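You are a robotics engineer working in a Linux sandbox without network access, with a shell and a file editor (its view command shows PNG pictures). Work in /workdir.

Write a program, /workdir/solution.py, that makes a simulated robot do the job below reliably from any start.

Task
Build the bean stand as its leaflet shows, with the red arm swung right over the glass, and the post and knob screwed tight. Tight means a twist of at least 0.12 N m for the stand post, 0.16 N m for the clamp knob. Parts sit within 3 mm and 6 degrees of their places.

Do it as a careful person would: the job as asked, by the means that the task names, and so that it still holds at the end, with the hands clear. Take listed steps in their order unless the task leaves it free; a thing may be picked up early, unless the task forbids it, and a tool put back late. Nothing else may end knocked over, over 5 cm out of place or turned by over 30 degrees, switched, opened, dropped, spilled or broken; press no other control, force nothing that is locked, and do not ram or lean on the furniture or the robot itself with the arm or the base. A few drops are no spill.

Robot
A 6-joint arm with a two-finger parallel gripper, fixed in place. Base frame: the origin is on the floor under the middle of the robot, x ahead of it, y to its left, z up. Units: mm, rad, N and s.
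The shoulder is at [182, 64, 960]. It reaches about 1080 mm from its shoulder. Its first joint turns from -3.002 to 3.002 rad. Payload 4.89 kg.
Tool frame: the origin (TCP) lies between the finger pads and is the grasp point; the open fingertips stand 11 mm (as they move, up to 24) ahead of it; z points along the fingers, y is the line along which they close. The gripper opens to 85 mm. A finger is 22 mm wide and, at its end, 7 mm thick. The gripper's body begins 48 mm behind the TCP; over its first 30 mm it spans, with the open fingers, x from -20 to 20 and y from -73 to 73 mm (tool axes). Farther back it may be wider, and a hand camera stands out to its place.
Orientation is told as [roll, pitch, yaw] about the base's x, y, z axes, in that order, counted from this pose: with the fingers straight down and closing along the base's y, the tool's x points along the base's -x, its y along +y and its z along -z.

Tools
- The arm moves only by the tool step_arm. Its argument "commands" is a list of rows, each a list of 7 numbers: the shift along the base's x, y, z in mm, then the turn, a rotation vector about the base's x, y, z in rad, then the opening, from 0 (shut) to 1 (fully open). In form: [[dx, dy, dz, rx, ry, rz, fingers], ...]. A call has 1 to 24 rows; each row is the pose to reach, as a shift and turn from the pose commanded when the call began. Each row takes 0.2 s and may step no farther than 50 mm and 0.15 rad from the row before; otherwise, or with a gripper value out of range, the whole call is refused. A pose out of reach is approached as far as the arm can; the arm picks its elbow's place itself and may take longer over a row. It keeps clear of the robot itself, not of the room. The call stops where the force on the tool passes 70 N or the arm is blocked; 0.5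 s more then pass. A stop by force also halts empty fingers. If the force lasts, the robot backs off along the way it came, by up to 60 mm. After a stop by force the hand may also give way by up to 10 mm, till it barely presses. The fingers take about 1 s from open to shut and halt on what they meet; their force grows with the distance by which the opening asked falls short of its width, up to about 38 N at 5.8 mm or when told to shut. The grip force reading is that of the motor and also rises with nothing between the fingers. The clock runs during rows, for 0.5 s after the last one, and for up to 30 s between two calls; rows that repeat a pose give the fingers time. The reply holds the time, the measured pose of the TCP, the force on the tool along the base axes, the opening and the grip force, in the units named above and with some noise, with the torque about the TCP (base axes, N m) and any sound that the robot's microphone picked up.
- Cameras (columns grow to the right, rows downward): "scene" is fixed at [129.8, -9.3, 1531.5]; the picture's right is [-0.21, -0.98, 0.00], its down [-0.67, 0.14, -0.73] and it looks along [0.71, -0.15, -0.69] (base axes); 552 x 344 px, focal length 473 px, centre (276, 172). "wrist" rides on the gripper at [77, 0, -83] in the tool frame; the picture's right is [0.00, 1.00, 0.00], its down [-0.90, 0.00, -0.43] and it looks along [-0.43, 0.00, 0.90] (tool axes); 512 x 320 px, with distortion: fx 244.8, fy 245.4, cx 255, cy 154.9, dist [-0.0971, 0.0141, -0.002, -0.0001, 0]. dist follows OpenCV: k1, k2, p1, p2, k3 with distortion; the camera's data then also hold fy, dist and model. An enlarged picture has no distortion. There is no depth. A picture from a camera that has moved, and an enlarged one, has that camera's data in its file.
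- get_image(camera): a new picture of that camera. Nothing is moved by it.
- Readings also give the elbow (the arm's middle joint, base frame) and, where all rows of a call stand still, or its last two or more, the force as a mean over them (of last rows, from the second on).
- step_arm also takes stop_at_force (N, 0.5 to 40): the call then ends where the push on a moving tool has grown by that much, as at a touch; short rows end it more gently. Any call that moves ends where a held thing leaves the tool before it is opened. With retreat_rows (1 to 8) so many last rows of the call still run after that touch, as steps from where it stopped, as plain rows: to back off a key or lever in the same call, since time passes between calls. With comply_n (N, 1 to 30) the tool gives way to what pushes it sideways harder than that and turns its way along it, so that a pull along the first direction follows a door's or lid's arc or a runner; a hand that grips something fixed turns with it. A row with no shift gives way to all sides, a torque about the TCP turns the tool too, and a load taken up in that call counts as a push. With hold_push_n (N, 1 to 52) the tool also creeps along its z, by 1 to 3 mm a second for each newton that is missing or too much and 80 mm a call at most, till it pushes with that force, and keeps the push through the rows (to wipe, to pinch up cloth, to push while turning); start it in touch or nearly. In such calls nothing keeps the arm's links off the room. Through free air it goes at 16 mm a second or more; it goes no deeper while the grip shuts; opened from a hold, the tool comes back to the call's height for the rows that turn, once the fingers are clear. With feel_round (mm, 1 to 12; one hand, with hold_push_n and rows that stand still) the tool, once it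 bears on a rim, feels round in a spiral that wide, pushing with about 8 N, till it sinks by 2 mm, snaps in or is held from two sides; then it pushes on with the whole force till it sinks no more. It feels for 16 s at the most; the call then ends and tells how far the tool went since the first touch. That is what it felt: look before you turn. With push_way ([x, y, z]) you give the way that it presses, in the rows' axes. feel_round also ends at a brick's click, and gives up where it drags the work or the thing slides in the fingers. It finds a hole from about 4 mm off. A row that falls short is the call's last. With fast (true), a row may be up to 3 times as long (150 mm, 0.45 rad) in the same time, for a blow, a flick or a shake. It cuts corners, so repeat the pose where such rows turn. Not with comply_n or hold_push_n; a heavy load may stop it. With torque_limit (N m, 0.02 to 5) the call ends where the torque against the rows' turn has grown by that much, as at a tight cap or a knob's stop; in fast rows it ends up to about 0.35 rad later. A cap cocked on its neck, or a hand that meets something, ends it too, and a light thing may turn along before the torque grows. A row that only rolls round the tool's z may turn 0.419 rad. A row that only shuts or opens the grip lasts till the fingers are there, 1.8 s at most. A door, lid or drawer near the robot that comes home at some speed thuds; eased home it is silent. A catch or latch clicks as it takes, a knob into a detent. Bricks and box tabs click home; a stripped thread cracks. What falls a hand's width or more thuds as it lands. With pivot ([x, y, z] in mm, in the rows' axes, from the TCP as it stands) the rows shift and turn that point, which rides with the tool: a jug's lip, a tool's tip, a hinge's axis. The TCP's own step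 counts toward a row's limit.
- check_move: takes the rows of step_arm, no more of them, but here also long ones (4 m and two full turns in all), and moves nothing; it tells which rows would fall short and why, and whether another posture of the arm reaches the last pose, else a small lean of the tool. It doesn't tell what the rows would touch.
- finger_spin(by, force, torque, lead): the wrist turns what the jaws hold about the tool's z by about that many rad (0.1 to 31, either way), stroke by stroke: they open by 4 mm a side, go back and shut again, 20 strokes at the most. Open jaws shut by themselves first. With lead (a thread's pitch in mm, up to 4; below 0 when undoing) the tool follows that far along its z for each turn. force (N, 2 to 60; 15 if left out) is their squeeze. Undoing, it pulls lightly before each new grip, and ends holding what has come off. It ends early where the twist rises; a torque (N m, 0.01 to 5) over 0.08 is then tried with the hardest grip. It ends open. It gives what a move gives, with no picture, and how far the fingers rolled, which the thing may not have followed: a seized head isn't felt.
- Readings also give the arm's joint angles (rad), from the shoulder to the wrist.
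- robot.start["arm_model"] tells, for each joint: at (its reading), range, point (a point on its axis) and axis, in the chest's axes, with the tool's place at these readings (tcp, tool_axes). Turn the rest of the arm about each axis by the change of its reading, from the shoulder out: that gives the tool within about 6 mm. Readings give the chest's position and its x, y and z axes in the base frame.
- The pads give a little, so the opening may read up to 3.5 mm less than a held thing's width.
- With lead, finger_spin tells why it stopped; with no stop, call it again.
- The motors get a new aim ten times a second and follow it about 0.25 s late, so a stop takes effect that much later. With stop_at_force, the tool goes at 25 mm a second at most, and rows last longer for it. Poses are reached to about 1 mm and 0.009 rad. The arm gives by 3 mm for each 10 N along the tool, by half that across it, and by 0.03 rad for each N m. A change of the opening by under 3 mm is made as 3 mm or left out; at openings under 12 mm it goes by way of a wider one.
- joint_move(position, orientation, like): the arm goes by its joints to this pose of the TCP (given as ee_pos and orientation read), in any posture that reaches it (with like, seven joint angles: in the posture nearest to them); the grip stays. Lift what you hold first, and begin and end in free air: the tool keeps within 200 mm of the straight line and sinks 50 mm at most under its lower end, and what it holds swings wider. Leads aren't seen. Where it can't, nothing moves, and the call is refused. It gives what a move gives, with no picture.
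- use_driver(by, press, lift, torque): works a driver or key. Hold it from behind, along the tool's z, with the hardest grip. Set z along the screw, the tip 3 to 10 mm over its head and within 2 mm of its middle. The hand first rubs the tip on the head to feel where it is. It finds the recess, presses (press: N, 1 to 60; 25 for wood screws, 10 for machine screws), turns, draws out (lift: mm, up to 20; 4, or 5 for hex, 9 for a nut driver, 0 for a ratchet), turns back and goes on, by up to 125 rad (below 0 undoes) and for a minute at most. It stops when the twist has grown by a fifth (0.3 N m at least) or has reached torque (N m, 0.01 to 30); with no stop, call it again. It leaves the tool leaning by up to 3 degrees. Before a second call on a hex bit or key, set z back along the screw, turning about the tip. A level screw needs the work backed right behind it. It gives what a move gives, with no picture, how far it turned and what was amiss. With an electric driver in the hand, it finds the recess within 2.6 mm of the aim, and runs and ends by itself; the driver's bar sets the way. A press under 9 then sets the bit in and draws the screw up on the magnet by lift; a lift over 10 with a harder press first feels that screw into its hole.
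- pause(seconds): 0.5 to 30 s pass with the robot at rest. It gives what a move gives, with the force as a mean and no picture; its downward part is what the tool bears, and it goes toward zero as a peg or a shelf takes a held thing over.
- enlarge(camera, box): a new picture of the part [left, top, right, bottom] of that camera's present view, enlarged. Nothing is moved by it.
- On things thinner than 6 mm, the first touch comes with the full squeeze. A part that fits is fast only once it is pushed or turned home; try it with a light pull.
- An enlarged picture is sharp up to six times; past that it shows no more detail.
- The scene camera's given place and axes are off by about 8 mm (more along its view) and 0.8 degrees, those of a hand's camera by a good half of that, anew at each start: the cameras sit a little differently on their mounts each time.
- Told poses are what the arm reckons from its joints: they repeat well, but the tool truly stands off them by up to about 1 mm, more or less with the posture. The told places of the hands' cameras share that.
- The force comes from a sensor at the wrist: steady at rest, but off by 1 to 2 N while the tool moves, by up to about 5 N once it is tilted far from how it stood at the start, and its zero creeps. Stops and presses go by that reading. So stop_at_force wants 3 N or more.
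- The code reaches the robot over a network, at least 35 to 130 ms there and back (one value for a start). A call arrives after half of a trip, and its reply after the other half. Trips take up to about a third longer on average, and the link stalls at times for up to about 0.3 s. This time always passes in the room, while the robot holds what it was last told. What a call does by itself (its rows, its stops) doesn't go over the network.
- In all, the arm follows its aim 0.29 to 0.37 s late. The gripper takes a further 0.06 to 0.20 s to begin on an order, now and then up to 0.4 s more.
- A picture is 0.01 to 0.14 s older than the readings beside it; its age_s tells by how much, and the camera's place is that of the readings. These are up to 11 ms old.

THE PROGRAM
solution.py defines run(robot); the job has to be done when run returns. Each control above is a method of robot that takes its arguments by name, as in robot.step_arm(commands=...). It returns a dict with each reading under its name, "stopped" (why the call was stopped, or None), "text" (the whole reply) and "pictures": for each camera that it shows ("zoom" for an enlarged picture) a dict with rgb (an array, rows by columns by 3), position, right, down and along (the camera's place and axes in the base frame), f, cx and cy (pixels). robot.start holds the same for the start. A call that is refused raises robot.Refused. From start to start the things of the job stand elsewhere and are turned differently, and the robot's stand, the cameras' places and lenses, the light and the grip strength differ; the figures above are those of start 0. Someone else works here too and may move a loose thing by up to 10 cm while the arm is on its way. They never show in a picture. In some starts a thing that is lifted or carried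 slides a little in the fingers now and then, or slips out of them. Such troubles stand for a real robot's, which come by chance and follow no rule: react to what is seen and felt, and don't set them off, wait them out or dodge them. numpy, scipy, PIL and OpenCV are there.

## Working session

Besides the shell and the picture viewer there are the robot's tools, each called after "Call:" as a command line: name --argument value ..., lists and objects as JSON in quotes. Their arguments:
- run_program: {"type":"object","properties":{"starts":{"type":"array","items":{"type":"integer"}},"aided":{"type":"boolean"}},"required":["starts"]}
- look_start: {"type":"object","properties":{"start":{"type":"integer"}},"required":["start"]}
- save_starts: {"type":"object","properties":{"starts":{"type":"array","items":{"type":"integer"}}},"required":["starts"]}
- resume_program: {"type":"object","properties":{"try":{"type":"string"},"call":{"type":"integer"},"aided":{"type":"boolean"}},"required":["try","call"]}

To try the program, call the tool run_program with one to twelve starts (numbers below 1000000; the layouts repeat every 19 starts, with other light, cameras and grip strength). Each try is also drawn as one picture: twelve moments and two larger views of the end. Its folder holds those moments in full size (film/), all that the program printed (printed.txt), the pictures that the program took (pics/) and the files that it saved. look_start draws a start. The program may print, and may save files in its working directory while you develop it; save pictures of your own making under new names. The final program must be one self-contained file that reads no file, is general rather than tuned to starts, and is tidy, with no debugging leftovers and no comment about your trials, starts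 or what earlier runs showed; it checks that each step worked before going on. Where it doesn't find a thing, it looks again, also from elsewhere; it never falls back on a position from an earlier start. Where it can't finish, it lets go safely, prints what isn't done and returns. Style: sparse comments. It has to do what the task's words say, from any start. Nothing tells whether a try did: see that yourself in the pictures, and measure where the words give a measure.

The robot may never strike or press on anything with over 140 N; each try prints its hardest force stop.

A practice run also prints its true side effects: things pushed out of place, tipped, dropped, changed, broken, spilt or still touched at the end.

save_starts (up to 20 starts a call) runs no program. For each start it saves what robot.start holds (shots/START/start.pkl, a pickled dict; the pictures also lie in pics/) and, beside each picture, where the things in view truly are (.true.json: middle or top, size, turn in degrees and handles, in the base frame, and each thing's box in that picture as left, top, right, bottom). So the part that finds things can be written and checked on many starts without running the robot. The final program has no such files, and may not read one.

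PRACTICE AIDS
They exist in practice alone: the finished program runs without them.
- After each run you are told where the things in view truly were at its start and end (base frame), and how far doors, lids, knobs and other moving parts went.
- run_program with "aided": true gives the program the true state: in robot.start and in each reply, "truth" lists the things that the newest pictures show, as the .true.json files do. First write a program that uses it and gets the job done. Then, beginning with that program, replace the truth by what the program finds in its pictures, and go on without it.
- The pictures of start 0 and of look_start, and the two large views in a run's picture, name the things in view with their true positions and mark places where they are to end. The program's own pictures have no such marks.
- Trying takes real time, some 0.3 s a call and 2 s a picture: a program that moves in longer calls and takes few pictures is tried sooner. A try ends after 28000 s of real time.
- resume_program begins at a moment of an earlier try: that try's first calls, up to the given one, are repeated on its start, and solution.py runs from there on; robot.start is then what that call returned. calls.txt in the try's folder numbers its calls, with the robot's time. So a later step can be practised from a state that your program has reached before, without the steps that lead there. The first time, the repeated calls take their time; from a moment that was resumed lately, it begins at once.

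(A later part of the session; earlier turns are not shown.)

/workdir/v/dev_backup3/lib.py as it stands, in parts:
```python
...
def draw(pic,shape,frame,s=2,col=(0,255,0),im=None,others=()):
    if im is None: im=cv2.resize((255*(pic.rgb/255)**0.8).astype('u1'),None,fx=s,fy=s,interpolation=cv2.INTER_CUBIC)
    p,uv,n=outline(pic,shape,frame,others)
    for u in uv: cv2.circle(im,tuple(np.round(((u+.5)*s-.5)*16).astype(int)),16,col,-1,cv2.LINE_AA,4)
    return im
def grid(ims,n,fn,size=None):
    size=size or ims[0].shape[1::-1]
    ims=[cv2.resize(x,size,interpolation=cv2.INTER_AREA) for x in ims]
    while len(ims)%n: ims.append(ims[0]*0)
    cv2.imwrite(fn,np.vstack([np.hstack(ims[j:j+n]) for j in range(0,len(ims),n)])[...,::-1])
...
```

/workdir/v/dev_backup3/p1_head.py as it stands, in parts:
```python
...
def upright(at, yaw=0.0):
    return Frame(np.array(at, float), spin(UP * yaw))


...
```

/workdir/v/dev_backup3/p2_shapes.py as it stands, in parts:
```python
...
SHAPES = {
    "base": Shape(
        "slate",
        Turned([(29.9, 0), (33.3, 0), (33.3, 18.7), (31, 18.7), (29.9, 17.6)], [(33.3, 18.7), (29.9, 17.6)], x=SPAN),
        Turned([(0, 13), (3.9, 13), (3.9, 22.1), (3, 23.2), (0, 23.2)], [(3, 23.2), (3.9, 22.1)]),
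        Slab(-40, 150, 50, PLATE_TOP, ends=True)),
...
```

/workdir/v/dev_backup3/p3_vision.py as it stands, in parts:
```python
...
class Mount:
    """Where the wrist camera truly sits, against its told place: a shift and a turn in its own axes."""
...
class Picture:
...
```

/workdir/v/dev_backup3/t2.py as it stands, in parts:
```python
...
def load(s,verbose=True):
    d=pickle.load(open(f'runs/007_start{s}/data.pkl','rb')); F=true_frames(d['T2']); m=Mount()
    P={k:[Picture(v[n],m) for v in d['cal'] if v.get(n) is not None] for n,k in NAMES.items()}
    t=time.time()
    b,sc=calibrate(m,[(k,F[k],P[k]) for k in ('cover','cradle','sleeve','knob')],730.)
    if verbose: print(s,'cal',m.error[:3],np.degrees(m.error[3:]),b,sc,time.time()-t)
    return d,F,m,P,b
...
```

```bash
cd /workdir && cat dev/notes.py; sed -n 120,225p runs/033_start60/texts.txt | cut -c1-200 | grep -v "pause"; ls runs/033_start60/pics | wc -l
```

```text
import sys,glob,cv2,numpy as np
d=sys.argv[1]; ids=[]
for a in sys.argv[2:]:
    ids+=list(range(int(a.split('-')[0]),int(a.split('-')[-1])+1))
f=[x for i in ids for x in glob.glob(f'/workdir/runs/{d}/n{i:03d}_*.jpg')]
n=2 if len(f)<=4 else 3 if len(f)<=12 else 4
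w={2:640,3:512,4:400}[n]
ims=[cv2.resize(cv2.imread(x),(w,w*5//8),interpolation=cv2.INTER_AREA) for x in f]
while len(ims)%n: ims.append(ims[0]*0)
cv2.imwrite('/workdir/v/a.png',np.vstack([np.hstack(ims[j:j+n]) for j in range(0,len(ims),n)]))
120 enlarge None None None None {'camera': 'wrist', 'box': [157, 88, 344, 205]} []
121 get_image None None None None {'camera': 'wrist'} []
122 step_arm 216.3 [894.3, -57.5, 784.7] [0.8, -0.4, 0.2] 80.3 {} []
123 step_arm 218.2 [894.4, -57.7, 758.7] [1.0, 0.2, -0.4] 80.3 {'stop_at_force': 6} []
124 enlarge None None None None {'camera': 'wrist', 'box': [126, 118, 372, 271]} []
125 step_arm 220.3 [894.4, -57.7, 759.0] [1.1, 0.2, -0.5] 57.4 {} []
126 step_arm 224.4 [850.6, 12.8, 804.5] [1.1, -0.4, 0.2] 57.4 {} []
127 enlarge None None None None {'camera': 'wrist', 'box': [122, 1, 451, 206]} []
128 enlarge None None None None {'camera': 'wrist', 'box': [114, 105, 383, 273]} []
129 step_arm 227.3 [806.1, 14.4, 781.9] [0.7, -0.4, -0.6] 57.4 {} []
130 enlarge None None None None {'camera': 'wrist', 'box': [114, 105, 383, 272]} []
131 step_arm 228.6 [806.0, 14.3, 780.8] [0.3, 0.1, -0.1] 57.4 {'stop_at_force': 6} []
132 step_arm 230.3 [806.4, 14.4, 773.3] [0.5, -0.6, 0.5] 57.4 {'stop_at_force': 8, 'comply_n': 1.5} ["stopped in row 5: the force on the tool changed by as much as was asked; the commanded pose now li
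133 step_arm 231.7 [806.4, 14.4, 773.3] [0.6, -0.2, -0.3] 72.2 {} []
134 step_arm 233.4 [806.5, 14.3, 818.5] [1.0, -0.7, -0.9] 72.2 {} []
135 enlarge None None None None {'camera': 'wrist', 'box': [157, 96, 344, 213]} []
136 step_arm 235.3 [806.5, 14.3, 818.3] [1.1, -0.5, -1.0] 79.2 {} []
137 step_arm 238.1 [902.2, -203.2, 861.2] [0.7, 0.1, 0.1] 79.2 {} []
138 enlarge None None None None {'camera': 'wrist', 'box': [154, 83, 347, 203]} []
139 get_image None None None None {'camera': 'wrist'} []
140 step_arm 239.9 [904.3, -204.5, 826.8] [0.6, 0.0, 0.0] 79.2 {} []
141 step_arm 242.0 [904.0, -204.3, 797.6] [0.7, -0.5, -0.6] 79.2 {'stop_at_force': 6} []
142 enlarge None None None None {'camera': 'wrist', 'box': [113, 105, 384, 275]} []
143 step_arm 244.1 [904.0, -204.3, 798.1] [1.0, -0.5, 1.8] 55.5 {} []
144 step_arm 248.6 [841.7, 44.1, 852.1] [0.4, -0.5, -0.7] 55.5 {} []
145 enlarge None None None None {'camera': 'wrist', 'box': [115, 46, 287, 153]} []
146 enlarge None None None None {'camera': 'wrist', 'box': [104, 95, 393, 276]} []
147 step_arm 251.1 [806.1, 14.4, 840.1] [0.5, -0.7, -0.2] 55.1 {} []
148 enlarge None None None None {'camera': 'wrist', 'box': [104, 95, 393, 276]} []
149 step_arm 252.5 [806.2, 14.4, 840.1] [0.6, -1.0, -0.2] 55.1 {'stop_at_force': 6} []
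150 step_arm 254.8 [806.6, 14.8, 815.9] [-0.4, 0.8, 5.9] 55.1 {'stop_at_force': 8, 'comply_n': 1.5} []
151 step_arm 256.6 [806.6, 14.9, 813.8] [0.7, -0.1, -0.2] 71.0 {} []
152 step_arm 258.3 [806.2, 14.5, 862.2] [1.3, 0.3, -0.5] 71.0 {} []
153 enlarge None None None None {'camera': 'wrist', 'box': [152, 91, 350, 215]} []
154 step_arm 260.6 [806.2, 14.4, 862.1] [1.2, 0.1, -0.6] 34.4 {} []
155 step_arm 263.7 [537.3, 27.2, 932.6] [1.4, -0.5, -0.4] 34.4 {} []
156 step_arm 264.8 [536.6, 28.3, 936.0] [0.6, -0.7, -1.6] 34.4 {} []
157 enlarge None None None None {'camera': 'wrist', 'box': [184, 82, 317, 165]} []
158 get_image None None None None {'camera': 'wrist'} []
159 step_arm 266.7 [536.9, 29.3, 901.0] [0.1, -0.3, -0.8] 34.4 {} []
160 step_arm 270.0 [537.4, 29.2, 840.7] [0.7, -0.5, -0.3] 34.4 {'stop_at_force': 6} []
161 enlarge None None None None {'camera': 'wrist', 'box': [108, 107, 389, 282]} []
162 step_arm 272.3 [537.5, 29.2, 840.8] [0.7, -1.2, -0.4] 11.8 {} []
163 step_arm 277.8 [770.6, 70.0, 880.9] [-0.3, 0.6, 8.1] 11.5 {} []
164 step_arm 279.0 [771.0, 70.0, 880.7] [-0.8, 1.1, 17.6] 11.5 {} []
165 enlarge None None None None {'camera': 'wrist', 'box': [61, 1, 398, 211]} []
166 enlarge None None None None {'camera': 'wrist', 'box': [183, 92, 317, 176]} []
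167 step_arm 281.4 [724.5, 72.4, 889.6] [1.3, 0.1, -1.6] 11.5 {} []
168 enlarge None None None None {'camera': 'wrist', 'box': [162, 90, 340, 201]} []
169 step_arm 282.8 [724.5, 72.5, 888.4] [0.9, -0.3, -1.5] 11.5 {'stop_at_force': 6} []
170 step_arm 284.2 [725.8, 73.4, 884.6] [0.8, -0.3, 0.1] 11.5 {'stop_at_force': 8, 'comply_n': 1.5} ["stopped in row 4: the force on the tool changed by as much as was asked; the commanded pose now li
171 finger_spin 345.1 [725.1, 72.9, 880.4] [0.8, 0.0, -0.5] 18.9 {'by': 15.6, 'force': 25, 'torque': 0.08, 'lead': 1.25} ['fingers rolled: 15.603', 'strokes: 7']
172 finger_spin 353.0 [724.8, 72.7, 880.1] [0.5, -0.6, -0.6] 18.9 {'by': 1.4465559215387582, 'force': 25, 'torque': 0.08, 'lead': 1.25} ['fingers rolled: 1.449', 'strokes: 2']
173 step_arm 354.4 [724.9, 73.9, 880.3] [0.8, -0.6, -0.4] 25.9 {} []
174 step_arm 356.5 [725.1, 73.5, 960.6] [0.8, -0.6, -0.4] 25.9 {} []
175 enlarge None None None None {'camera': 'wrist', 'box': [195, 84, 307, 154]} []
176 step_arm 358.5 [725.1, 73.4, 960.5] [0.9, -0.7, -0.4] 34.0 {} []
177 step_arm 362.4 [725.9, 74.8, 929.8] [1.4, -0.3, -0.3] 34.0 {} []
178 enlarge None None None None {'camera': 'wrist', 'box': [175, 86, 325, 179]} []
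179 step_arm 364.0 [724.6, 74.4, 895.9] [0.7, 0.0, 0.3] 34.0 {} []
180 step_arm 367.3 [725.1, 74.7, 835.7] [1.5, -0.2, 0.0] 34.0 {'stop_at_force': 6} []
181 finger_spin 382.6 [725.3, 73.1, 835.6] [1.0, -0.3, 0.4] 29.6 {'by': np.float64(10.716026877218843), 'force': 25, 'torque': 0.08, 'lead': 1.25} ['fingers rolled: 1.414', 'strokes: 3', 'stopped: the
182 step_arm 384.0 [725.3, 73.1, 835.6] [1.2, -0.4, 0.4] 33.7 {} []
183 step_arm 389.1 [725.3, 73.4, 835.7] [0.9, 0.4, -0.6] 33.7 {} []
184 step_arm 391.1 [725.3, 73.5, 835.7] [1.5, -0.2, 0.0] 33.7 {} []
190 step_arm 398.6 [725.4, 73.5, 835.8] [1.9, -0.3, 0.3] 20.0 {} []
191 step_arm 400.4 [725.4, 73.4, 835.8] [1.2, -0.5, -0.2] 20.0 {} []
194 step_arm 403.8 [725.4, 73.5, 835.8] [0.7, -0.1, -1.0] 20.0 {} []
197 step_arm 407.2 [725.5, 73.5, 835.8] [1.7, -0.3, -0.7] 19.6 {} []
200 step_arm 410.6 [725.5, 73.6, 835.8] [1.1, -0.3, -0.3] 19.6 {} []
203 step_arm 414.6 [725.5, 73.6, 835.8] [0.9, -0.1, -0.5] 33.7 {} []
204 step_arm 416.9 [725.6, 73.4, 930.7] [1.2, 0.2, -1.1] 33.7 {} []
205 enlarge None None None None {'camera': 'wrist', 'box': [108, 36, 302, 157]} []
206 enlarge None None None None {'camera': 'wrist', 'box': [182, 87, 321, 174]} []
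207 step_arm 419.3 [725.6, 73.4, 930.6] [1.3, 0.2, -1.0] 43.7 {} []
208 step_arm 424.6 [581.0, -60.2, 864.3] [1.6, 0.3, -0.4] 43.7 {} []
209 step_arm 426.7 [557.5, -81.9, 830.2] [1.2, -0.3, 0.4] 43.7 {} []
210 enlarge None None None None {'camera': 'wrist', 'box': [193, 107, 308, 179]} []
211 get_image None None None None {'camera': 'wrist'} []
212 step_arm 428.6 [558.5, -81.5, 795.1] [1.2, 0.3, -0.1] 43.7 {} []
213 step_arm 430.8 [558.7, -81.5, 762.9] [1.3, -0.5, 0.0] 43.7 {'stop_at_force': 6} []
214 enlarge None None None None {'camera': 'wrist', 'box': [168, 147, 328, 247]} []
215 step_arm 432.9 [558.7, -81.5, 763.0] [1.1, -0.7, -0.1] 20.7 {} []
216 step_arm 438.5 [763.5, 63.6, 925.6] [1.2, 0.0, -0.8] 20.7 {} []
217 step_arm 440.0 [770.1, 68.6, 926.0] [1.6, -0.1, -0.1] 20.7 {} []
218 enlarge None None None None {'camera': 'wrist', 'box': [200, 43, 302, 108]} []
219 enlarge None None None None {'camera': 'wrist', 'box': [153, 128, 346, 248]} []
220 step_arm 442.5 [724.5, 73.7, 912.2] [1.5, 0.0, -0.1] 20.7 {} []
221 enlarge None None None None {'camera': 'wrist', 'box': [149, 129, 349, 254]} []
222 step_arm 443.9 [725.4, 74.3, 910.4] [1.5, 0.1, -0.6] 20.7 {'stop_at_force': 6} []
223 step_arm 447.9 [725.2, 73.9, 845.4] [1.0, -0.6, 0.6] 20.7 {'stop_at_force': 8, 'comply_n': 1.5} ["stopped in row 17: the force on the tool changed by as much as was asked; the commanded pose now l
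224 step_arm 449.4 [725.2, 73.9, 845.4] [1.1, -0.3, 0.2] 35.9 {} []
225 step_arm 451.5 [724.8, 73.9, 922.4] [1.6, -0.1, -0.7] 35.9 {} []
326
```

```bash
cd /workdir && sed -n 226,250p runs/033_start60/texts.txt | cut -c1-200; ls runs/033_start60/pics | grep png | sed -n 85,125p | tr '\n' ' '; python3 - <<'E'
import cv2,numpy as np
d='/workdir/runs/033_start60/film/'
ims=[cv2.imread(d+f) for f in ('05_184s.png','06_265s.png','07_384s.png','08_475s.png')]
print(ims[0].shape)
h,w=ims[0].shape[:2]
ims=[cv2.resize(i[int(h*.25):int(h*.85),int(w*.25):int(w*.75)],None,fx=2.2*552/w,fy=2.2*552/w,interpolation=cv2.INTER_CUBIC) for i in ims]
cv2.imwrite('/workdir/v/a.png',np.vstack([np.hstack(ims[:2]),np.hstack(ims[2:])]))
E
```

```text
226 enlarge None None None None {'camera': 'wrist', 'box': [201, 110, 300, 171]} []
227 step_arm 453.7 [724.8, 73.9, 922.4] [1.5, 0.1, -0.7] 35.9 {} []
228 step_arm 458.6 [684.7, -113.1, 823.5] [-0.1, -0.5, 0.1] 35.9 {} []
229 enlarge None None None None {'camera': 'wrist', 'box': [101, 5, 395, 189]} []
230 get_image None None None None {'camera': 'wrist'} []
231 step_arm 460.4 [686.3, -113.1, 789.1] [-0.4, -0.2, 0.7] 35.9 {} []
232 step_arm 462.5 [686.3, -113.1, 759.7] [-0.5, -0.4, 0.2] 35.9 {'stop_at_force': 6} []
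233 enlarge None None None None {'camera': 'wrist', 'box': [99, 78, 392, 261]} []
234 step_arm 464.7 [686.3, -113.1, 759.9] [-0.4, -0.2, 0.5] 14.1 {} []
235 step_arm 470.4 [788.7, 89.5, 923.4] [0.5, -1.9, -1.7] 14.1 {} []
236 step_arm 471.8 [788.7, 89.5, 923.4] [0.4, -1.9, -2.2] 14.1 {} []
237 enlarge None None None None {'camera': 'wrist', 'box': [83, 1, 302, 138]} []
238 enlarge None None None None {'camera': 'wrist', 'box': [76, 1, 251, 110]} []
239 enlarge None None None None {'camera': 'wrist', 'box': [124, 47, 368, 200]} []
240 step_arm 474.6 [759.3, 49.5, 918.0] [0.6, -1.4, -1.6] 14.1 {} []
241 enlarge None None None None {'camera': 'wrist', 'box': [82, 47, 410, 252]} []
242 step_arm 476.0 [759.2, 49.4, 917.1] [-0.2, -1.1, -1.7] 14.1 {'stop_at_force': 6} []
243 step_arm 478.9 [759.3, 48.7, 881.0] [0.5, -2.2, 2.9] 14.1 {'stop_at_force': 8, 'comply_n': 1.5} []
244 step_arm 480.7 [759.2, 48.9, 879.7] [0.4, -1.2, -2.0] 27.8 {} []
245 step_arm 482.4 [759.1, 49.2, 927.6] [0.5, -1.4, -2.3] 27.8 {} []
246 enlarge None None None None {'camera': 'wrist', 'box': [106, 17, 392, 195]} []
247 step_arm 484.8 [759.1, 49.2, 927.4] [0.7, -1.4, -2.0] 57.7 {} []
248 step_arm 488.1 [617.1, -198.3, 818.6] [1.5, -0.4, -0.2] 57.7 {} []
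249 step_arm 489.2 [616.6, -199.6, 820.6] [1.3, -0.2, -0.7] 57.7 {} []
250 enlarge None None None None {'camera': 'wrist', 'box': [185, 104, 318, 187]} []
236_zoom.png 237_zoom.png 242_zoom.png 243_wrist.png 246_zoom.png 250_zoom.png 251_zoom.png 253_zoom.png 259_zoom.png 262_zoom.png 263_wrist.png 266_zoom.png 270_zoom.png 271_zoom.png 272_zoom.png 275_zoom.png 280_zoom.png 284_zoom.png 285_wrist.png 288_zoom.png 292_zoom.png 293_zoom.png 295_zoom.png 386_zoom.png 389_zoom.png 390_zoom.png 391_zoom.png 394_zoom.png 402_zoom.png 403_zoom.png 404_zoom.png 407_zoom.png 428_zoom.png 429_zoom.png 432_zoom.png 433_zoom.png 434_zoom.png 437_zoom.png 443_wrist.png 445_wrist.png 447_wrist.png (400, 640, 3)
```

View /workdir/v/a.png

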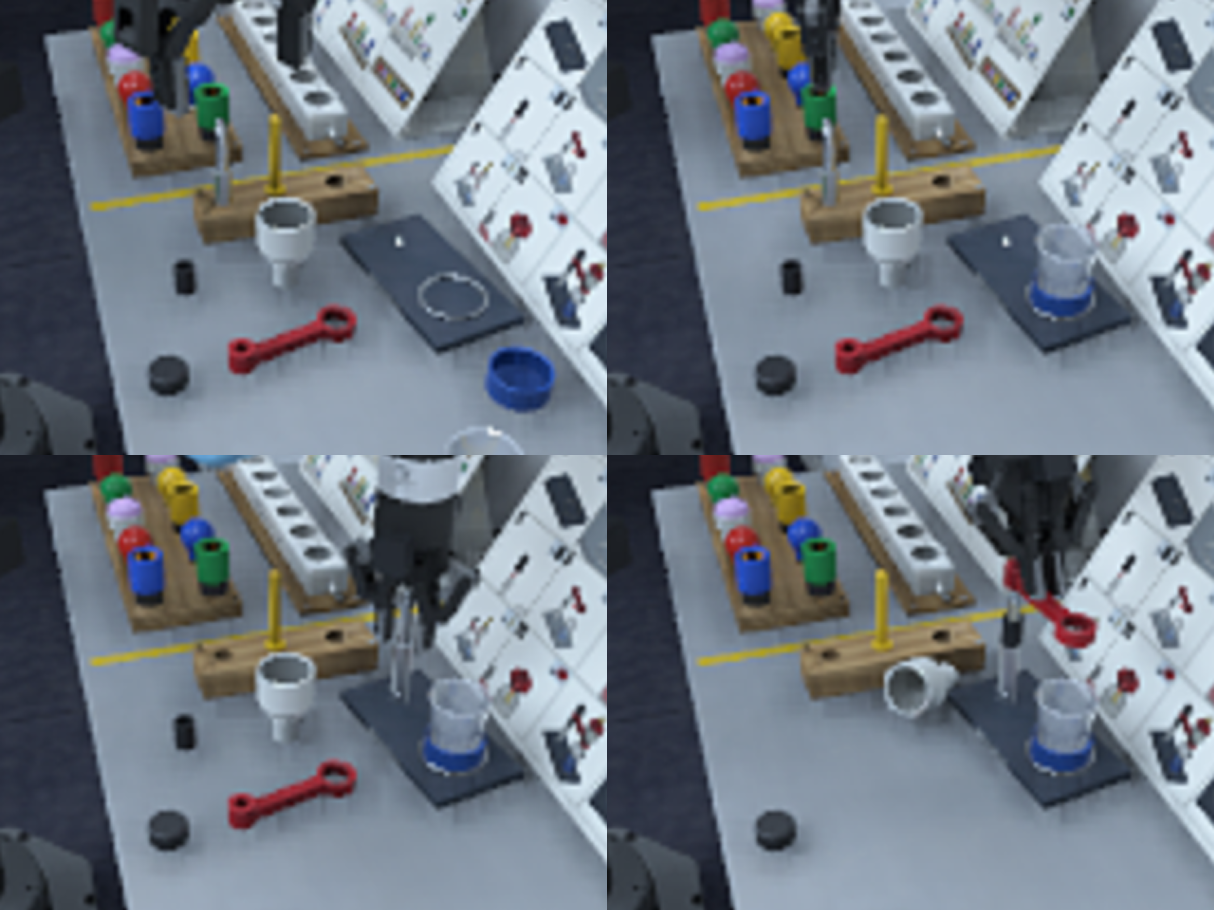

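```bash
cd /workdir && grep -n -E "^(2[2-7][0-9])\b" runs/033_start60/calls.txt | cut -c1-120 | sed -n 18,56p; python3 - <<'E'
import cv2,numpy as np
d='/workdir/runs/033_start60/pics/'
ims=[cv2.resize(cv2.imread(d+f+'.png'),(512,320)) for f in ('243_wrist','262_zoom','263_wrist','266_zoom','270_zoom','285_wrist')]
cv2.imwrite('/workdir/v/a.png',np.vstack([np.hstack(ims[:3]),np.hstack(ims[3:])]))
E
```

```text
237:237 471.9 s enlarge
238:238 472.2 s enlarge
239:239 472.5 s enlarge
240:240 474.6 s step_arm
241:241 474.8 s enlarge
242:242 476.0 s step_arm
243:243 478.9 s step_arm
244:244 480.7 s step_arm
245:245 482.4 s step_arm
246:246 482.6 s enlarge
247:247 484.8 s step_arm
248:248 488.1 s step_arm
249:249 489.2 s step_arm
250:250 489.3 s enlarge
251:251 489.6 s get_image
252:252 491.0 s step_arm
253:253 493.0 s step_arm
254:254 493.1 s enlarge
255:255 495.2 s step_arm
256:256 500.8 s step_arm
257:257 500.9 s enlarge
258:258 501.3 s enlarge
259:259 503.5 s step_arm
260:260 503.6 s enlarge
261:261 504.8 s step_arm
262:262 506.1 s step_arm
263:263 574.4 s finger_spin
264:264 643.8 s finger_spin
265:265 665.5 s finger_spin
266:266 670.7 s step_arm
267:267 672.2 s step_arm
268:268 673.4 s pause
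269:269 674.5 s pause
270:270 675.6 s pause
271:271 676.8 s pause
272:272 677.9 s pause
273:273 679.2 s step_arm
274:274 681.0 s step_arm
275:275 682.1 s pause
```

View /workdir/v/a.png

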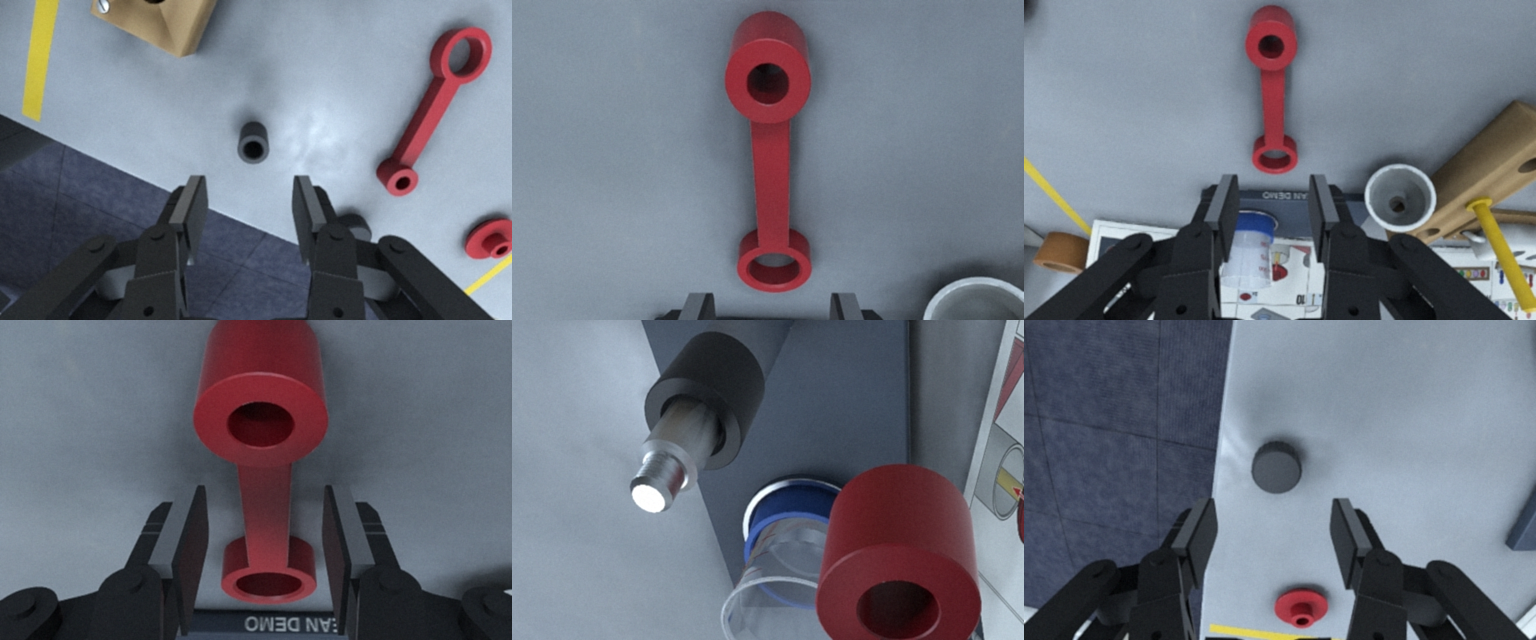

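```bash
cd /workdir && cat dev/t22.py | head -40; cat dev/lib.py | head -30; cp solution.py v/solution_debug.py; cat > solution.py <<'E'
import cv2, numpy as np
def run(robot):
    r = robot.enlarge(camera="scene", box=[150, 100, 400, 256])
    cv2.imwrite("probe.png", r["pictures"]["zoom"]["rgb"][..., ::-1])
    r = robot.get_image(camera="wrist")
    cv2.imwrite("probe_w.png", r["pictures"]["wrist"]["rgb"][..., ::-1])
    print([(t["name"], t["centre"], t["foot_top_z"]) for t in r.get("truth", []) if "hopper" in t["name"]])
    r = robot.get_image(camera="scene")
    print([(t["name"], t["centre"], t["foot_top_z"]) for t in r.get("truth", []) if "hopper" in t["name"]])
E
```

```text
exec(open('/workdir/dev/lib.py').read())
J,D=fake_job(sys.argv[1]); n=sys.argv[2]
pc=J.pose_cost; cs=J.choose_spot
def p(relief,poses,points,rise):
    c=pc(relief,poses,points,rise)
    if rise==70: print('take',poses[0],'spare',J.linkage.spare(poses[0]),J.linkage.spare(poses[0]+[0,0,70,0,0]),'room',relief.clearance(tool_frame(poses[0]).outer(points)),c)
    return c
def s(name,hold,*a):
    r=cs(name,hold,*a); print('   spot',hold_tilt(hold),r); return r
J.pose_cost=p; J.choose_spot=s
print(J.frames[n], J.bench, J.linkage.length)
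print(J.choose_fallen_grasp(n))
import glob,pickle,sys,time,re,traceback
import numpy as np
np.set_printoptions(precision=2,suppress=True,linewidth=200)
for _f in sorted(glob.glob('/workdir/dev/p[0-9]_*.py')): exec(compile(open(_f).read(),_f,'exec'))
NAMES={'stand base':'base','glass cradle':'cradle','measuring glass':'glass','spacer sleeve':'sleeve','swing arm':'arm','bean hopper':'hopper','stopper rod':'rod','hopper cover':'cover','stand post':'post','clamp knob':'knob'}
def true_frames(T):
    out={}
    for n,k in NAMES.items():
        if n not in T: continue
        t=T[n]; yaw=np.radians(t['yaw']); p=np.array([*t['centre'][:2],t['foot_top_z'][0]])
        if k=='base': p=p-55*heading(yaw)
        if k=='arm': p=p-53*heading(yaw)
        out[k]=upright(p,yaw)
    return out
def draw(pic,shape,frame,s=2,col=(0,255,0),im=None,others=()):
    if im is None: im=cv2.resize((255*(pic.rgb/255)**0.8).astype('u1'),None,fx=s,fy=s,interpolation=cv2.INTER_CUBIC)
    p,uv,n=outline(pic,shape,frame,others)
    for u in uv: cv2.circle(im,tuple(np.round(((u+.5)*s-.5)*16).astype(int)),16,col,-1,cv2.LINE_AA,4)
    return im
def grid(ims,n,fn,size=None):
    size=size or ims[0].shape[1::-1]
    ims=[cv2.resize(x,size,interpolation=cv2.INTER_AREA) for x in ims]
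    while len(ims)%n: ims.append(ims[0]*0)
    cv2.imwrite(fn,np.vstack([np.hstack(ims[j:j+n]) for j in range(0,len(ims),n)])[...,::-1])
import json,os
def saved(run,mount,opening=85):
    out=[]
    for f in sorted(glob.glob(f'/workdir/runs/{run}/pics/*_zoom.json')+glob.glob(f'/workdir/runs/{run}/pics/*_wrist.json')):
        d=json.load(open(f)); d['rgb']=cv2.imread(f[:-4]+'png')[...,::-1]; out.append(Picture(d,mount,opening)); out[-1].file=os.path.basename(f)
    return out
```

Call:
resume_program --try "033_start60" --call 234 --aided true

```text
start 60: the program ran to its end; ended at 465 s after 3 calls; force stops 0; side effects: bs arm is still touched; picture: runs/034_start60/film.png
truly, at the start (base frame, mm): stand base middle [770.0, 41.0, 741.0], turned -36.0 degrees; glass cradle middle [894.0, -58.0, 742.0], turned 134.0 degrees; measuring glass middle [904.0, -204.0, 763.0], turned -97.0 degrees; spacer sleeve middle [559.0, -82.0, 745.0], turned -108.0 degrees; swing arm middle [692.0, -104.0, 741.0], turned 57.0 degrees; bean hopper middle [642.0, -24.0, 772.0], turned 124.0 degrees; stopper rod middle [578.0, 69.0, 806.0], turned -45.0 degrees; hopper cover middle [769.0, -267.0, 742.0], turned 42.0 degrees; stand post middle [537.0, 28.0, 800.0], turned -45.0 degrees; clamp knob middle [619.0, -199.0, 741.0], turned -161.0 degrees; green bulb adapter middle [443.0, 158.0, 777.0], turned -45.0 degrees; blue bulb adapter middle [387.0, 101.0, 777.0], turned -45.0 degrees; blue bulb middle [383.0, 218.0, 772.0], turned -45.0 degrees; red bulb middle [326.0, 162.0, 772.0], turned -45.0 degrees; yellow bulb adapter middle [322.0, 279.0, 777.0], turned -45.0 degrees; dome night light middle [265.0, 223.0, 773.0], turned -45.0 degrees
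truly, at the end (base frame, mm): stand base middle [770.0, 41.0, 741.0], turned -36.0 degrees; glass cradle middle [807.0, 14.0, 756.0], turned 145.0 degrees; measuring glass middle [806.0, 15.0, 781.0], turned -86.0 degrees; spacer sleeve middle [726.0, 74.0, 830.0], turned -6.0 degrees; swing arm middle [693.0, -104.0, 741.0], turned 57.0 degrees; bean hopper middle [646.0, 48.0, 754.0], turned 128.0 degrees; stopper rod middle [578.0, 69.0, 806.0], turned -45.0 degrees; hopper cover middle [769.0, -267.0, 742.0], turned 42.0 degrees; stand post middle [726.0, 73.0, 810.0], turned -84.0 degrees; clamp knob middle [619.0, -199.0, 741.0], turned -161.0 degrees; bean stand leaflet middle [926.0, 134.0, 863.0], turned -45.0 degrees; green bulb adapter middle [443.0, 158.0, 777.0], turned -45.0 degrees
truly, parts that move: brown mailer left inner wall turns from 90 (shut) to 0 (open) degrees: 0 at the start, 0 to 0 on the way, 0 at the end; brown mailer left wall top turns from 90 (shut) to 0 (open) degrees: 0 at the start, 0 to 0 on the way, 0 at the end; brown mailer left outer wall turns from 90 (shut) to 0 (open) degrees: -0 at the start, -0 to -0 on the way, -0 at the end; brown mailer left front ear turns from 90 (shut) to 0 (open) degrees: -0 at the start, -0 to -0 on the way, -0 at the end; brown mailer front wall turns from 90 (shut) to 0 (open) degrees: 0 at the start, 0 to 0 on the way, 0 at the end
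[('bean hopper', [646.0, 48.0, 754.0], [707.0, 801.0]), ('hopper cover', [769.0, -267.0, 742.0], [730.0, 754.0])]
[('bean hopper', [646.0, 48.0, 754.0], [707.0, 801.0]), ('hopper cover', [769.0, -267.0, 742.0], [730.0, 754.0])]
```

Call:
resume_program --try "033_start60" --call 231 --aided true

```text
start 60: the program ran to its end; ended at 461 s after 3 calls; force stops 0; side effects: none; picture: runs/035_start60/film.png
truly, at the start (base frame, mm): stand base middle [770.0, 41.0, 741.0], turned -36.0 degrees; glass cradle middle [894.0, -58.0, 742.0], turned 134.0 degrees; measuring glass middle [904.0, -204.0, 763.0], turned -97.0 degrees; spacer sleeve middle [559.0, -82.0, 745.0], turned -108.0 degrees; swing arm middle [692.0, -104.0, 741.0], turned 57.0 degrees; bean hopper middle [642.0, -24.0, 772.0], turned 124.0 degrees; stopper rod middle [578.0, 69.0, 806.0], turned -45.0 degrees; hopper cover middle [769.0, -267.0, 742.0], turned 42.0 degrees; stand post middle [537.0, 28.0, 800.0], turned -45.0 degrees; clamp knob middle [619.0, -199.0, 741.0], turned -161.0 degrees; green bulb adapter middle [443.0, 158.0, 777.0], turned -45.0 degrees; blue bulb adapter middle [387.0, 101.0, 777.0], turned -45.0 degrees; blue bulb middle [383.0, 218.0, 772.0], turned -45.0 degrees; red bulb middle [326.0, 162.0, 772.0], turned -45.0 degrees; yellow bulb adapter middle [322.0, 279.0, 777.0], turned -45.0 degrees; dome night light middle [265.0, 223.0, 773.0], turned -45.0 degrees
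truly, at the end (base frame, mm): stand base middle [770.0, 41.0, 741.0], turned -36.0 degrees; glass cradle middle [807.0, 14.0, 756.0], turned 145.0 degrees; measuring glass middle [806.0, 15.0, 781.0], turned -86.0 degrees; spacer sleeve middle [726.0, 74.0, 830.0], turned -6.0 degrees; swing arm middle [692.0, -104.0, 741.0], turned 57.0 degrees; bean hopper middle [646.0, 48.0, 754.0], turned 128.0 degrees; stopper rod middle [578.0, 69.0, 806.0], turned -45.0 degrees; hopper cover middle [769.0, -267.0, 742.0], turned 42.0 degrees; stand post middle [726.0, 73.0, 810.0], turned -84.0 degrees; clamp knob middle [619.0, -199.0, 741.0], turned -161.0 degrees; bean stand leaflet middle [926.0, 134.0, 863.0], turned -45.0 degrees; green bulb adapter middle [443.0, 158.0, 777.0], turned -45.0 degrees; blue bulb middle [383.0, 218.0, 772.0], turned -45.0 degrees
truly, parts that move: brown mailer left inner wall turns from 90 (shut) to 0 (open) degrees: 0 at the start, 0 to 0 on the way, 0 at the end; brown mailer left wall top turns from 90 (shut) to 0 (open) degrees: 0 at the start, 0 to 0 on the way, 0 at the end; brown mailer left outer wall turns from 90 (shut) to 0 (open) degrees: -0 at the start, -0 to -0 on the way, -0 at the end; brown mailer left front ear turns from 90 (shut) to 0 (open) degrees: -0 at the start, -0 to -0 on the way, -0 at the end; brown mailer front wall turns from 90 (shut) to 0 (open) degrees: 0 at the start, 0 to 0 on the way, 0 at the end
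[('bean hopper', [646.0, 48.0, 754.0], [707.0, 801.0]), ('hopper cover', [769.0, -267.0, 742.0], [730.0, 754.0])]
[('bean hopper', [646.0, 48.0, 754.0], [707.0, 801.0]), ('hopper cover', [769.0, -267.0, 742.0], [730.0, 754.0])]
```

```bash
cd /workdir && cp v/solution_debug.py solution.py; cat > dev/t24.py <<'E'
exec(open('/workdir/dev/lib.py').read())
m=Mount(); m.error=np.r_[2.73,5.37,2.51,np.radians([-0.34,0.01,0.13])]
ims=[]
for f in ('262_zoom','263_wrist'):
    d=json.load(open(f'/workdir/runs/033_start60/pics/{f}.json')); d['rgb']=cv2.imread(f'/workdir/runs/033_start60/pics/{f}.png')[...,::-1]
    p=Picture(d,m,[]); print(d.get('age_s'))
    ims.append(draw(p,SHAPES['hopper'],upright([641.5,-24,730.7])))
grid(ims,1,'/workdir/v/a.png')
E
python3 dev/t24.py
```

```text
0.032
0.045
```

View /workdir/v/a.png

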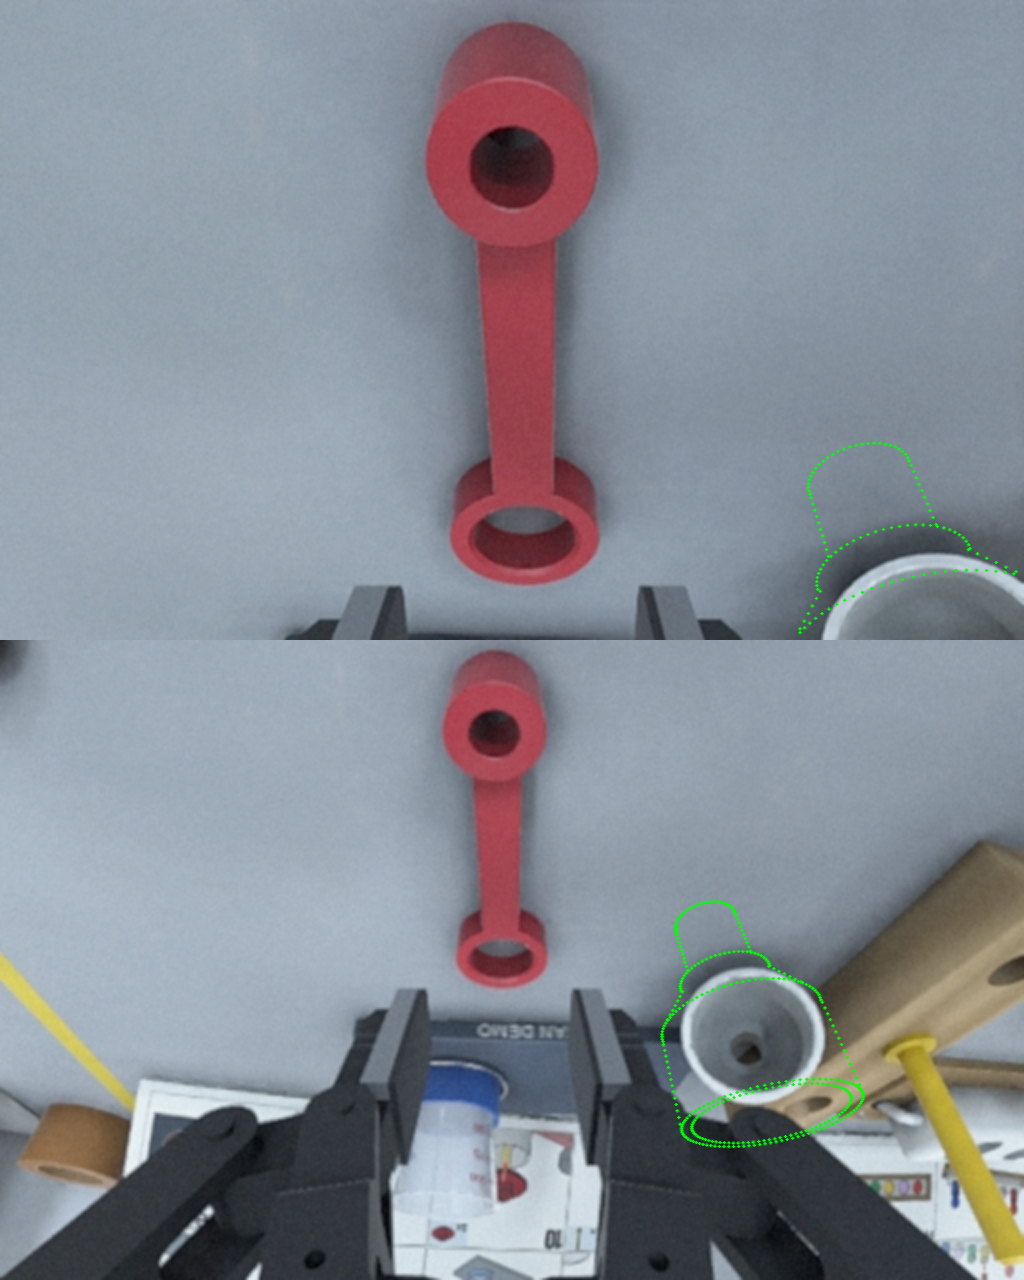

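```bash
cd /workdir && cat > solution.py <<'E'
def run(robot):
    r = robot.get_image(camera="scene")
    print([(t["name"], t["centre"], t["foot_top_z"]) for t in r.get("truth", []) if "hopper" in t["name"]])
E
cp solution.py v/probe.py; ls runs/033_start60/pics/ | grep png | sed -n 86,98p | tr '\n' ' '; python3 dev/notes.py 033_start60 20-27
```

```text
237_zoom.png 242_zoom.png 243_wrist.png 246_zoom.png 250_zoom.png 251_zoom.png 253_zoom.png 259_zoom.png 262_zoom.png 263_wrist.png 266_zoom.png 270_zoom.png 271_zoom.png 
```

Call:
resume_program --try "033_start60" --call 215 --aided true

```text
start 60: the program ran to its end; ended at 433 s after 1 calls; force stops 0; side effects: bs spacer is still touched; picture: runs/036_start60/film.png
truly, at the start (base frame, mm): stand base middle [770.0, 41.0, 741.0], turned -36.0 degrees; glass cradle middle [894.0, -58.0, 742.0], turned 134.0 degrees; measuring glass middle [904.0, -204.0, 763.0], turned -97.0 degrees; spacer sleeve middle [559.0, -82.0, 745.0], turned -108.0 degrees; swing arm middle [692.0, -104.0, 741.0], turned 57.0 degrees; bean hopper middle [642.0, -24.0, 772.0], turned 124.0 degrees; stopper rod middle [578.0, 69.0, 806.0], turned -45.0 degrees; hopper cover middle [769.0, -267.0, 742.0], turned 42.0 degrees; stand post middle [537.0, 28.0, 800.0], turned -45.0 degrees; clamp knob middle [619.0, -199.0, 741.0], turned -161.0 degrees; green bulb adapter middle [443.0, 158.0, 777.0], turned -45.0 degrees; blue bulb adapter middle [387.0, 101.0, 777.0], turned -45.0 degrees; blue bulb middle [383.0, 218.0, 772.0], turned -45.0 degrees; red bulb middle [326.0, 162.0, 772.0], turned -45.0 degrees; yellow bulb adapter middle [322.0, 279.0, 777.0], turned -45.0 degrees; dome night light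 middle [265.0, 223.0, 773.0], turned -45.0 degrees
truly, at the end (base frame, mm): stand base middle [770.0, 41.0, 741.0], turned -36.0 degrees; glass cradle middle [807.0, 14.0, 756.0], turned 145.0 degrees; measuring glass middle [806.0, 15.0, 781.0], turned -86.0 degrees; spacer sleeve middle [559.0, -82.0, 745.0], turned -107.0 degrees; swing arm middle [692.0, -104.0, 741.0], turned 57.0 degrees; bean hopper middle [646.0, 48.0, 754.0], turned 128.0 degrees; stopper rod middle [578.0, 69.0, 806.0], turned -45.0 degrees; hopper cover middle [769.0, -267.0, 742.0], turned 42.0 degrees; stand post middle [726.0, 73.0, 810.0], turned -84.0 degrees; clamp knob middle [619.0, -199.0, 741.0], turned -161.0 degrees; green bulb adapter middle [443.0, 158.0, 777.0], turned -45.0 degrees; red bulb middle [326.0, 162.0, 772.0], turned -45.0 degrees; bean stand leaflet middle [926.0, 134.0, 863.0], turned -45.0 degrees; dome night light middle [265.0, 223.0, 773.0], turned -45.0 degrees
truly, parts that move: brown mailer left inner wall turns from 90 (shut) to 0 (open) degrees: 0 at the start, 0 to 0 on the way, 0 at the end; brown mailer left wall top turns from 90 (shut) to 0 (open) degrees: 0 at the start, 0 to 0 on the way, 0 at the end; brown mailer left outer wall turns from 90 (shut) to 0 (open) degrees: -0 at the start, -0 to -0 on the way, -0 at the end; brown mailer left front ear turns from 90 (shut) to 0 (open) degrees: -0 at the start, -0 to -0 on the way, -0 at the end; brown mailer front wall turns from 90 (shut) to 0 (open) degrees: 0 at the start, 0 to 0 on the way, 0 at the end
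[('bean hopper', [646.0, 48.0, 754.0], [707.0, 801.0]), ('hopper cover', [769.0, -267.0, 742.0], [730.0, 754.0])]
```

Call:
resume_program --try "033_start60" --call 207 --aided true

```text
start 60: the program ran to its end; ended at 420 s after 1 calls; force stops 0; side effects: none; picture: runs/037_start60/film.png
truly, at the start (base frame, mm): stand base middle [770.0, 41.0, 741.0], turned -36.0 degrees; glass cradle middle [894.0, -58.0, 742.0], turned 134.0 degrees; measuring glass middle [904.0, -204.0, 763.0], turned -97.0 degrees; spacer sleeve middle [559.0, -82.0, 745.0], turned -108.0 degrees; swing arm middle [692.0, -104.0, 741.0], turned 57.0 degrees; bean hopper middle [642.0, -24.0, 772.0], turned 124.0 degrees; stopper rod middle [578.0, 69.0, 806.0], turned -45.0 degrees; hopper cover middle [769.0, -267.0, 742.0], turned 42.0 degrees; stand post middle [537.0, 28.0, 800.0], turned -45.0 degrees; clamp knob middle [619.0, -199.0, 741.0], turned -161.0 degrees; green bulb adapter middle [443.0, 158.0, 777.0], turned -45.0 degrees; blue bulb adapter middle [387.0, 101.0, 777.0], turned -45.0 degrees; blue bulb middle [383.0, 218.0, 772.0], turned -45.0 degrees; red bulb middle [326.0, 162.0, 772.0], turned -45.0 degrees; yellow bulb adapter middle [322.0, 279.0, 777.0], turned -45.0 degrees; dome night light middle [265.0, 223.0, 773.0], turned -45.0 degrees
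truly, at the end (base frame, mm): stand base middle [770.0, 41.0, 741.0], turned -36.0 degrees; glass cradle middle [807.0, 14.0, 756.0], turned 145.0 degrees; measuring glass middle [806.0, 15.0, 781.0], turned -86.0 degrees; spacer sleeve middle [559.0, -82.0, 745.0], turned -108.0 degrees; swing arm middle [692.0, -104.0, 741.0], turned 57.0 degrees; bean hopper middle [642.0, -24.0, 772.0], turned 124.0 degrees; stopper rod middle [578.0, 69.0, 806.0], turned -45.0 degrees; hopper cover middle [769.0, -267.0, 742.0], turned 42.0 degrees; stand post middle [726.0, 73.0, 810.0], turned -84.0 degrees; clamp knob middle [619.0, -199.0, 741.0], turned -161.0 degrees; bean stand leaflet middle [926.0, 134.0, 863.0], turned -45.0 degrees; green bulb adapter middle [443.0, 158.0, 777.0], turned -45.0 degrees; blue bulb adapter middle [387.0, 101.0, 777.0], turned -45.0 degrees; blue bulb middle [383.0, 218.0, 772.0], turned -45.0 degrees; red bulb middle [326.0, 162.0, 772.0], turned -45.0 degrees
truly, parts that move: brown mailer left inner wall turns from 90 (shut) to 0 (open) degrees: 0 at the start, 0 to 0 on the way, 0 at the end; brown mailer left wall top turns from 90 (shut) to 0 (open) degrees: 0 at the start, 0 to 0 on the way, 0 at the end; brown mailer left outer wall turns from 90 (shut) to 0 (open) degrees: -0 at the start, -0 to -0 on the way, -0 at the end; brown mailer left front ear turns from 90 (shut) to 0 (open) degrees: -0 at the start, -0 to -0 on the way, -0 at the end; brown mailer front wall turns from 90 (shut) to 0 (open) degrees: 0 at the start, 0 to 0 on the way, 0 at the end
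[('bean hopper', [642.0, -24.0, 772.0], [730.0, 815.0]), ('hopper cover', [769.0, -267.0, 742.0], [730.0, 754.0])]
```

```bash
cd /workdir && sed -i "s/('262_zoom','263_wrist')/('236_zoom','243_wrist')/" dev/t24.py && python3 dev/t24.py
```

```text
0.032
0.036
```

View /workdir/v/a.png

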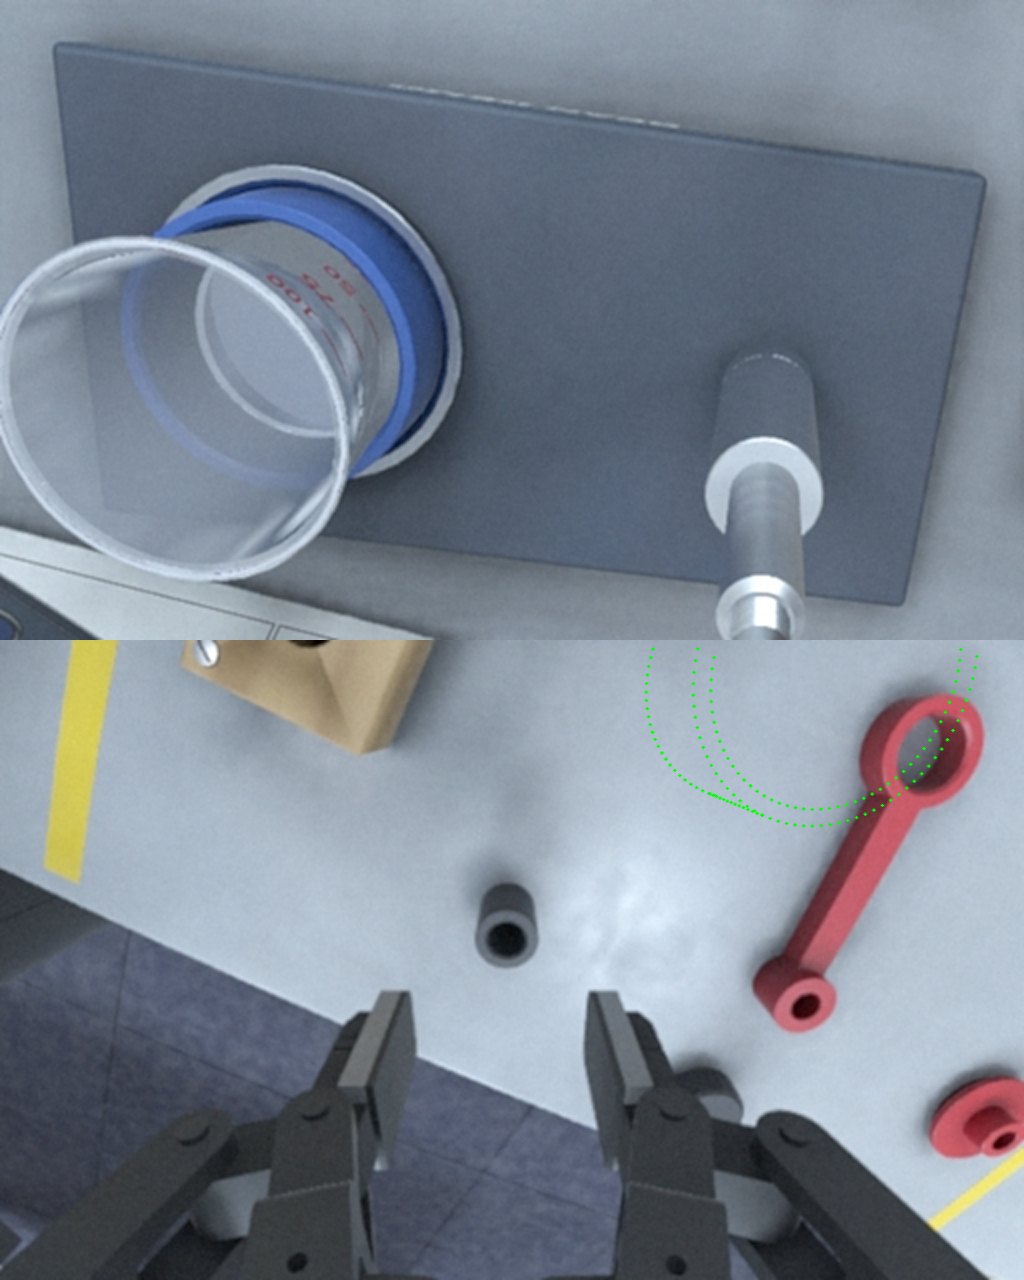

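Call:
resume_program --try "033_start60" --call 208 --aided true

```text
start 60: the program ran to its end; ended at 425 s after 1 calls; force stops 0; side effects: none; picture: runs/038_start60/film.png
truly, at the start (base frame, mm): stand base middle [770.0, 41.0, 741.0], turned -36.0 degrees; glass cradle middle [894.0, -58.0, 742.0], turned 134.0 degrees; measuring glass middle [904.0, -204.0, 763.0], turned -97.0 degrees; spacer sleeve middle [559.0, -82.0, 745.0], turned -108.0 degrees; swing arm middle [692.0, -104.0, 741.0], turned 57.0 degrees; bean hopper middle [642.0, -24.0, 772.0], turned 124.0 degrees; stopper rod middle [578.0, 69.0, 806.0], turned -45.0 degrees; hopper cover middle [769.0, -267.0, 742.0], turned 42.0 degrees; stand post middle [537.0, 28.0, 800.0], turned -45.0 degrees; clamp knob middle [619.0, -199.0, 741.0], turned -161.0 degrees; green bulb adapter middle [443.0, 158.0, 777.0], turned -45.0 degrees; blue bulb adapter middle [387.0, 101.0, 777.0], turned -45.0 degrees; blue bulb middle [383.0, 218.0, 772.0], turned -45.0 degrees; red bulb middle [326.0, 162.0, 772.0], turned -45.0 degrees; yellow bulb adapter middle [322.0, 279.0, 777.0], turned -45.0 degrees; dome night light middle [265.0, 223.0, 773.0], turned -45.0 degrees
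truly, at the end (base frame, mm): stand base middle [770.0, 41.0, 741.0], turned -36.0 degrees; glass cradle middle [807.0, 14.0, 756.0], turned 145.0 degrees; measuring glass middle [806.0, 15.0, 781.0], turned -86.0 degrees; spacer sleeve middle [559.0, -82.0, 745.0], turned -108.0 degrees; swing arm middle [692.0, -104.0, 741.0], turned 57.0 degrees; bean hopper middle [646.0, 48.0, 754.0], turned 128.0 degrees; stopper rod middle [578.0, 69.0, 806.0], turned -45.0 degrees; hopper cover middle [769.0, -267.0, 742.0], turned 42.0 degrees; stand post middle [726.0, 73.0, 810.0], turned -84.0 degrees; clamp knob middle [619.0, -199.0, 741.0], turned -161.0 degrees; blue bulb adapter middle [387.0, 101.0, 777.0], turned -45.0 degrees; red bulb middle [326.0, 162.0, 772.0], turned -45.0 degrees; bean stand leaflet middle [926.0, 134.0, 863.0], turned -45.0 degrees; dome night light middle [265.0, 223.0, 773.0], turned -45.0 degrees; lens box middle [951.0, -279.0, 739.0], turned 43.0 degrees
[('bean hopper', [646.0, 48.0, 754.0], [707.0, 801.0]), ('hopper cover', [769.0, -267.0, 742.0], [730.0, 754.0])]
```

```bash
cd /workdir && cat > solution.py <<'E'
import numpy as np, cv2
def run(robot):
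    s = robot.start
    a = np.array(s["ee_pos"], float); b = np.array([581.0, -60.2, 864.3]); yaw = s["orientation"][2]
    turn = (-1.86 - yaw) * 0.86
    ims = []
    for k in range(11):
        r = robot.step_arm(commands=[[*map(float, (b - a) / 22 * j), 0, 0, float(turn / 22 * j), 43.7 / 85] for j in (1, 2)])
        p = robot.get_image(camera="scene")
        ims.append(p["pictures"]["scene"]["rgb"][40:260, 150:400])
        print(r["ee_pos"], r["contact_force"], [(t["centre"], t["yaw"]) for t in p.get("truth", []) if "bean hopper" in t["name"]])
    ims.append(ims[0] * 0)
    cv2.imwrite("probe.png", np.vstack([np.hstack(ims[j:j + 4]) for j in (0, 4, 8)])[..., ::-1])
E
```

```text
(no output)
```

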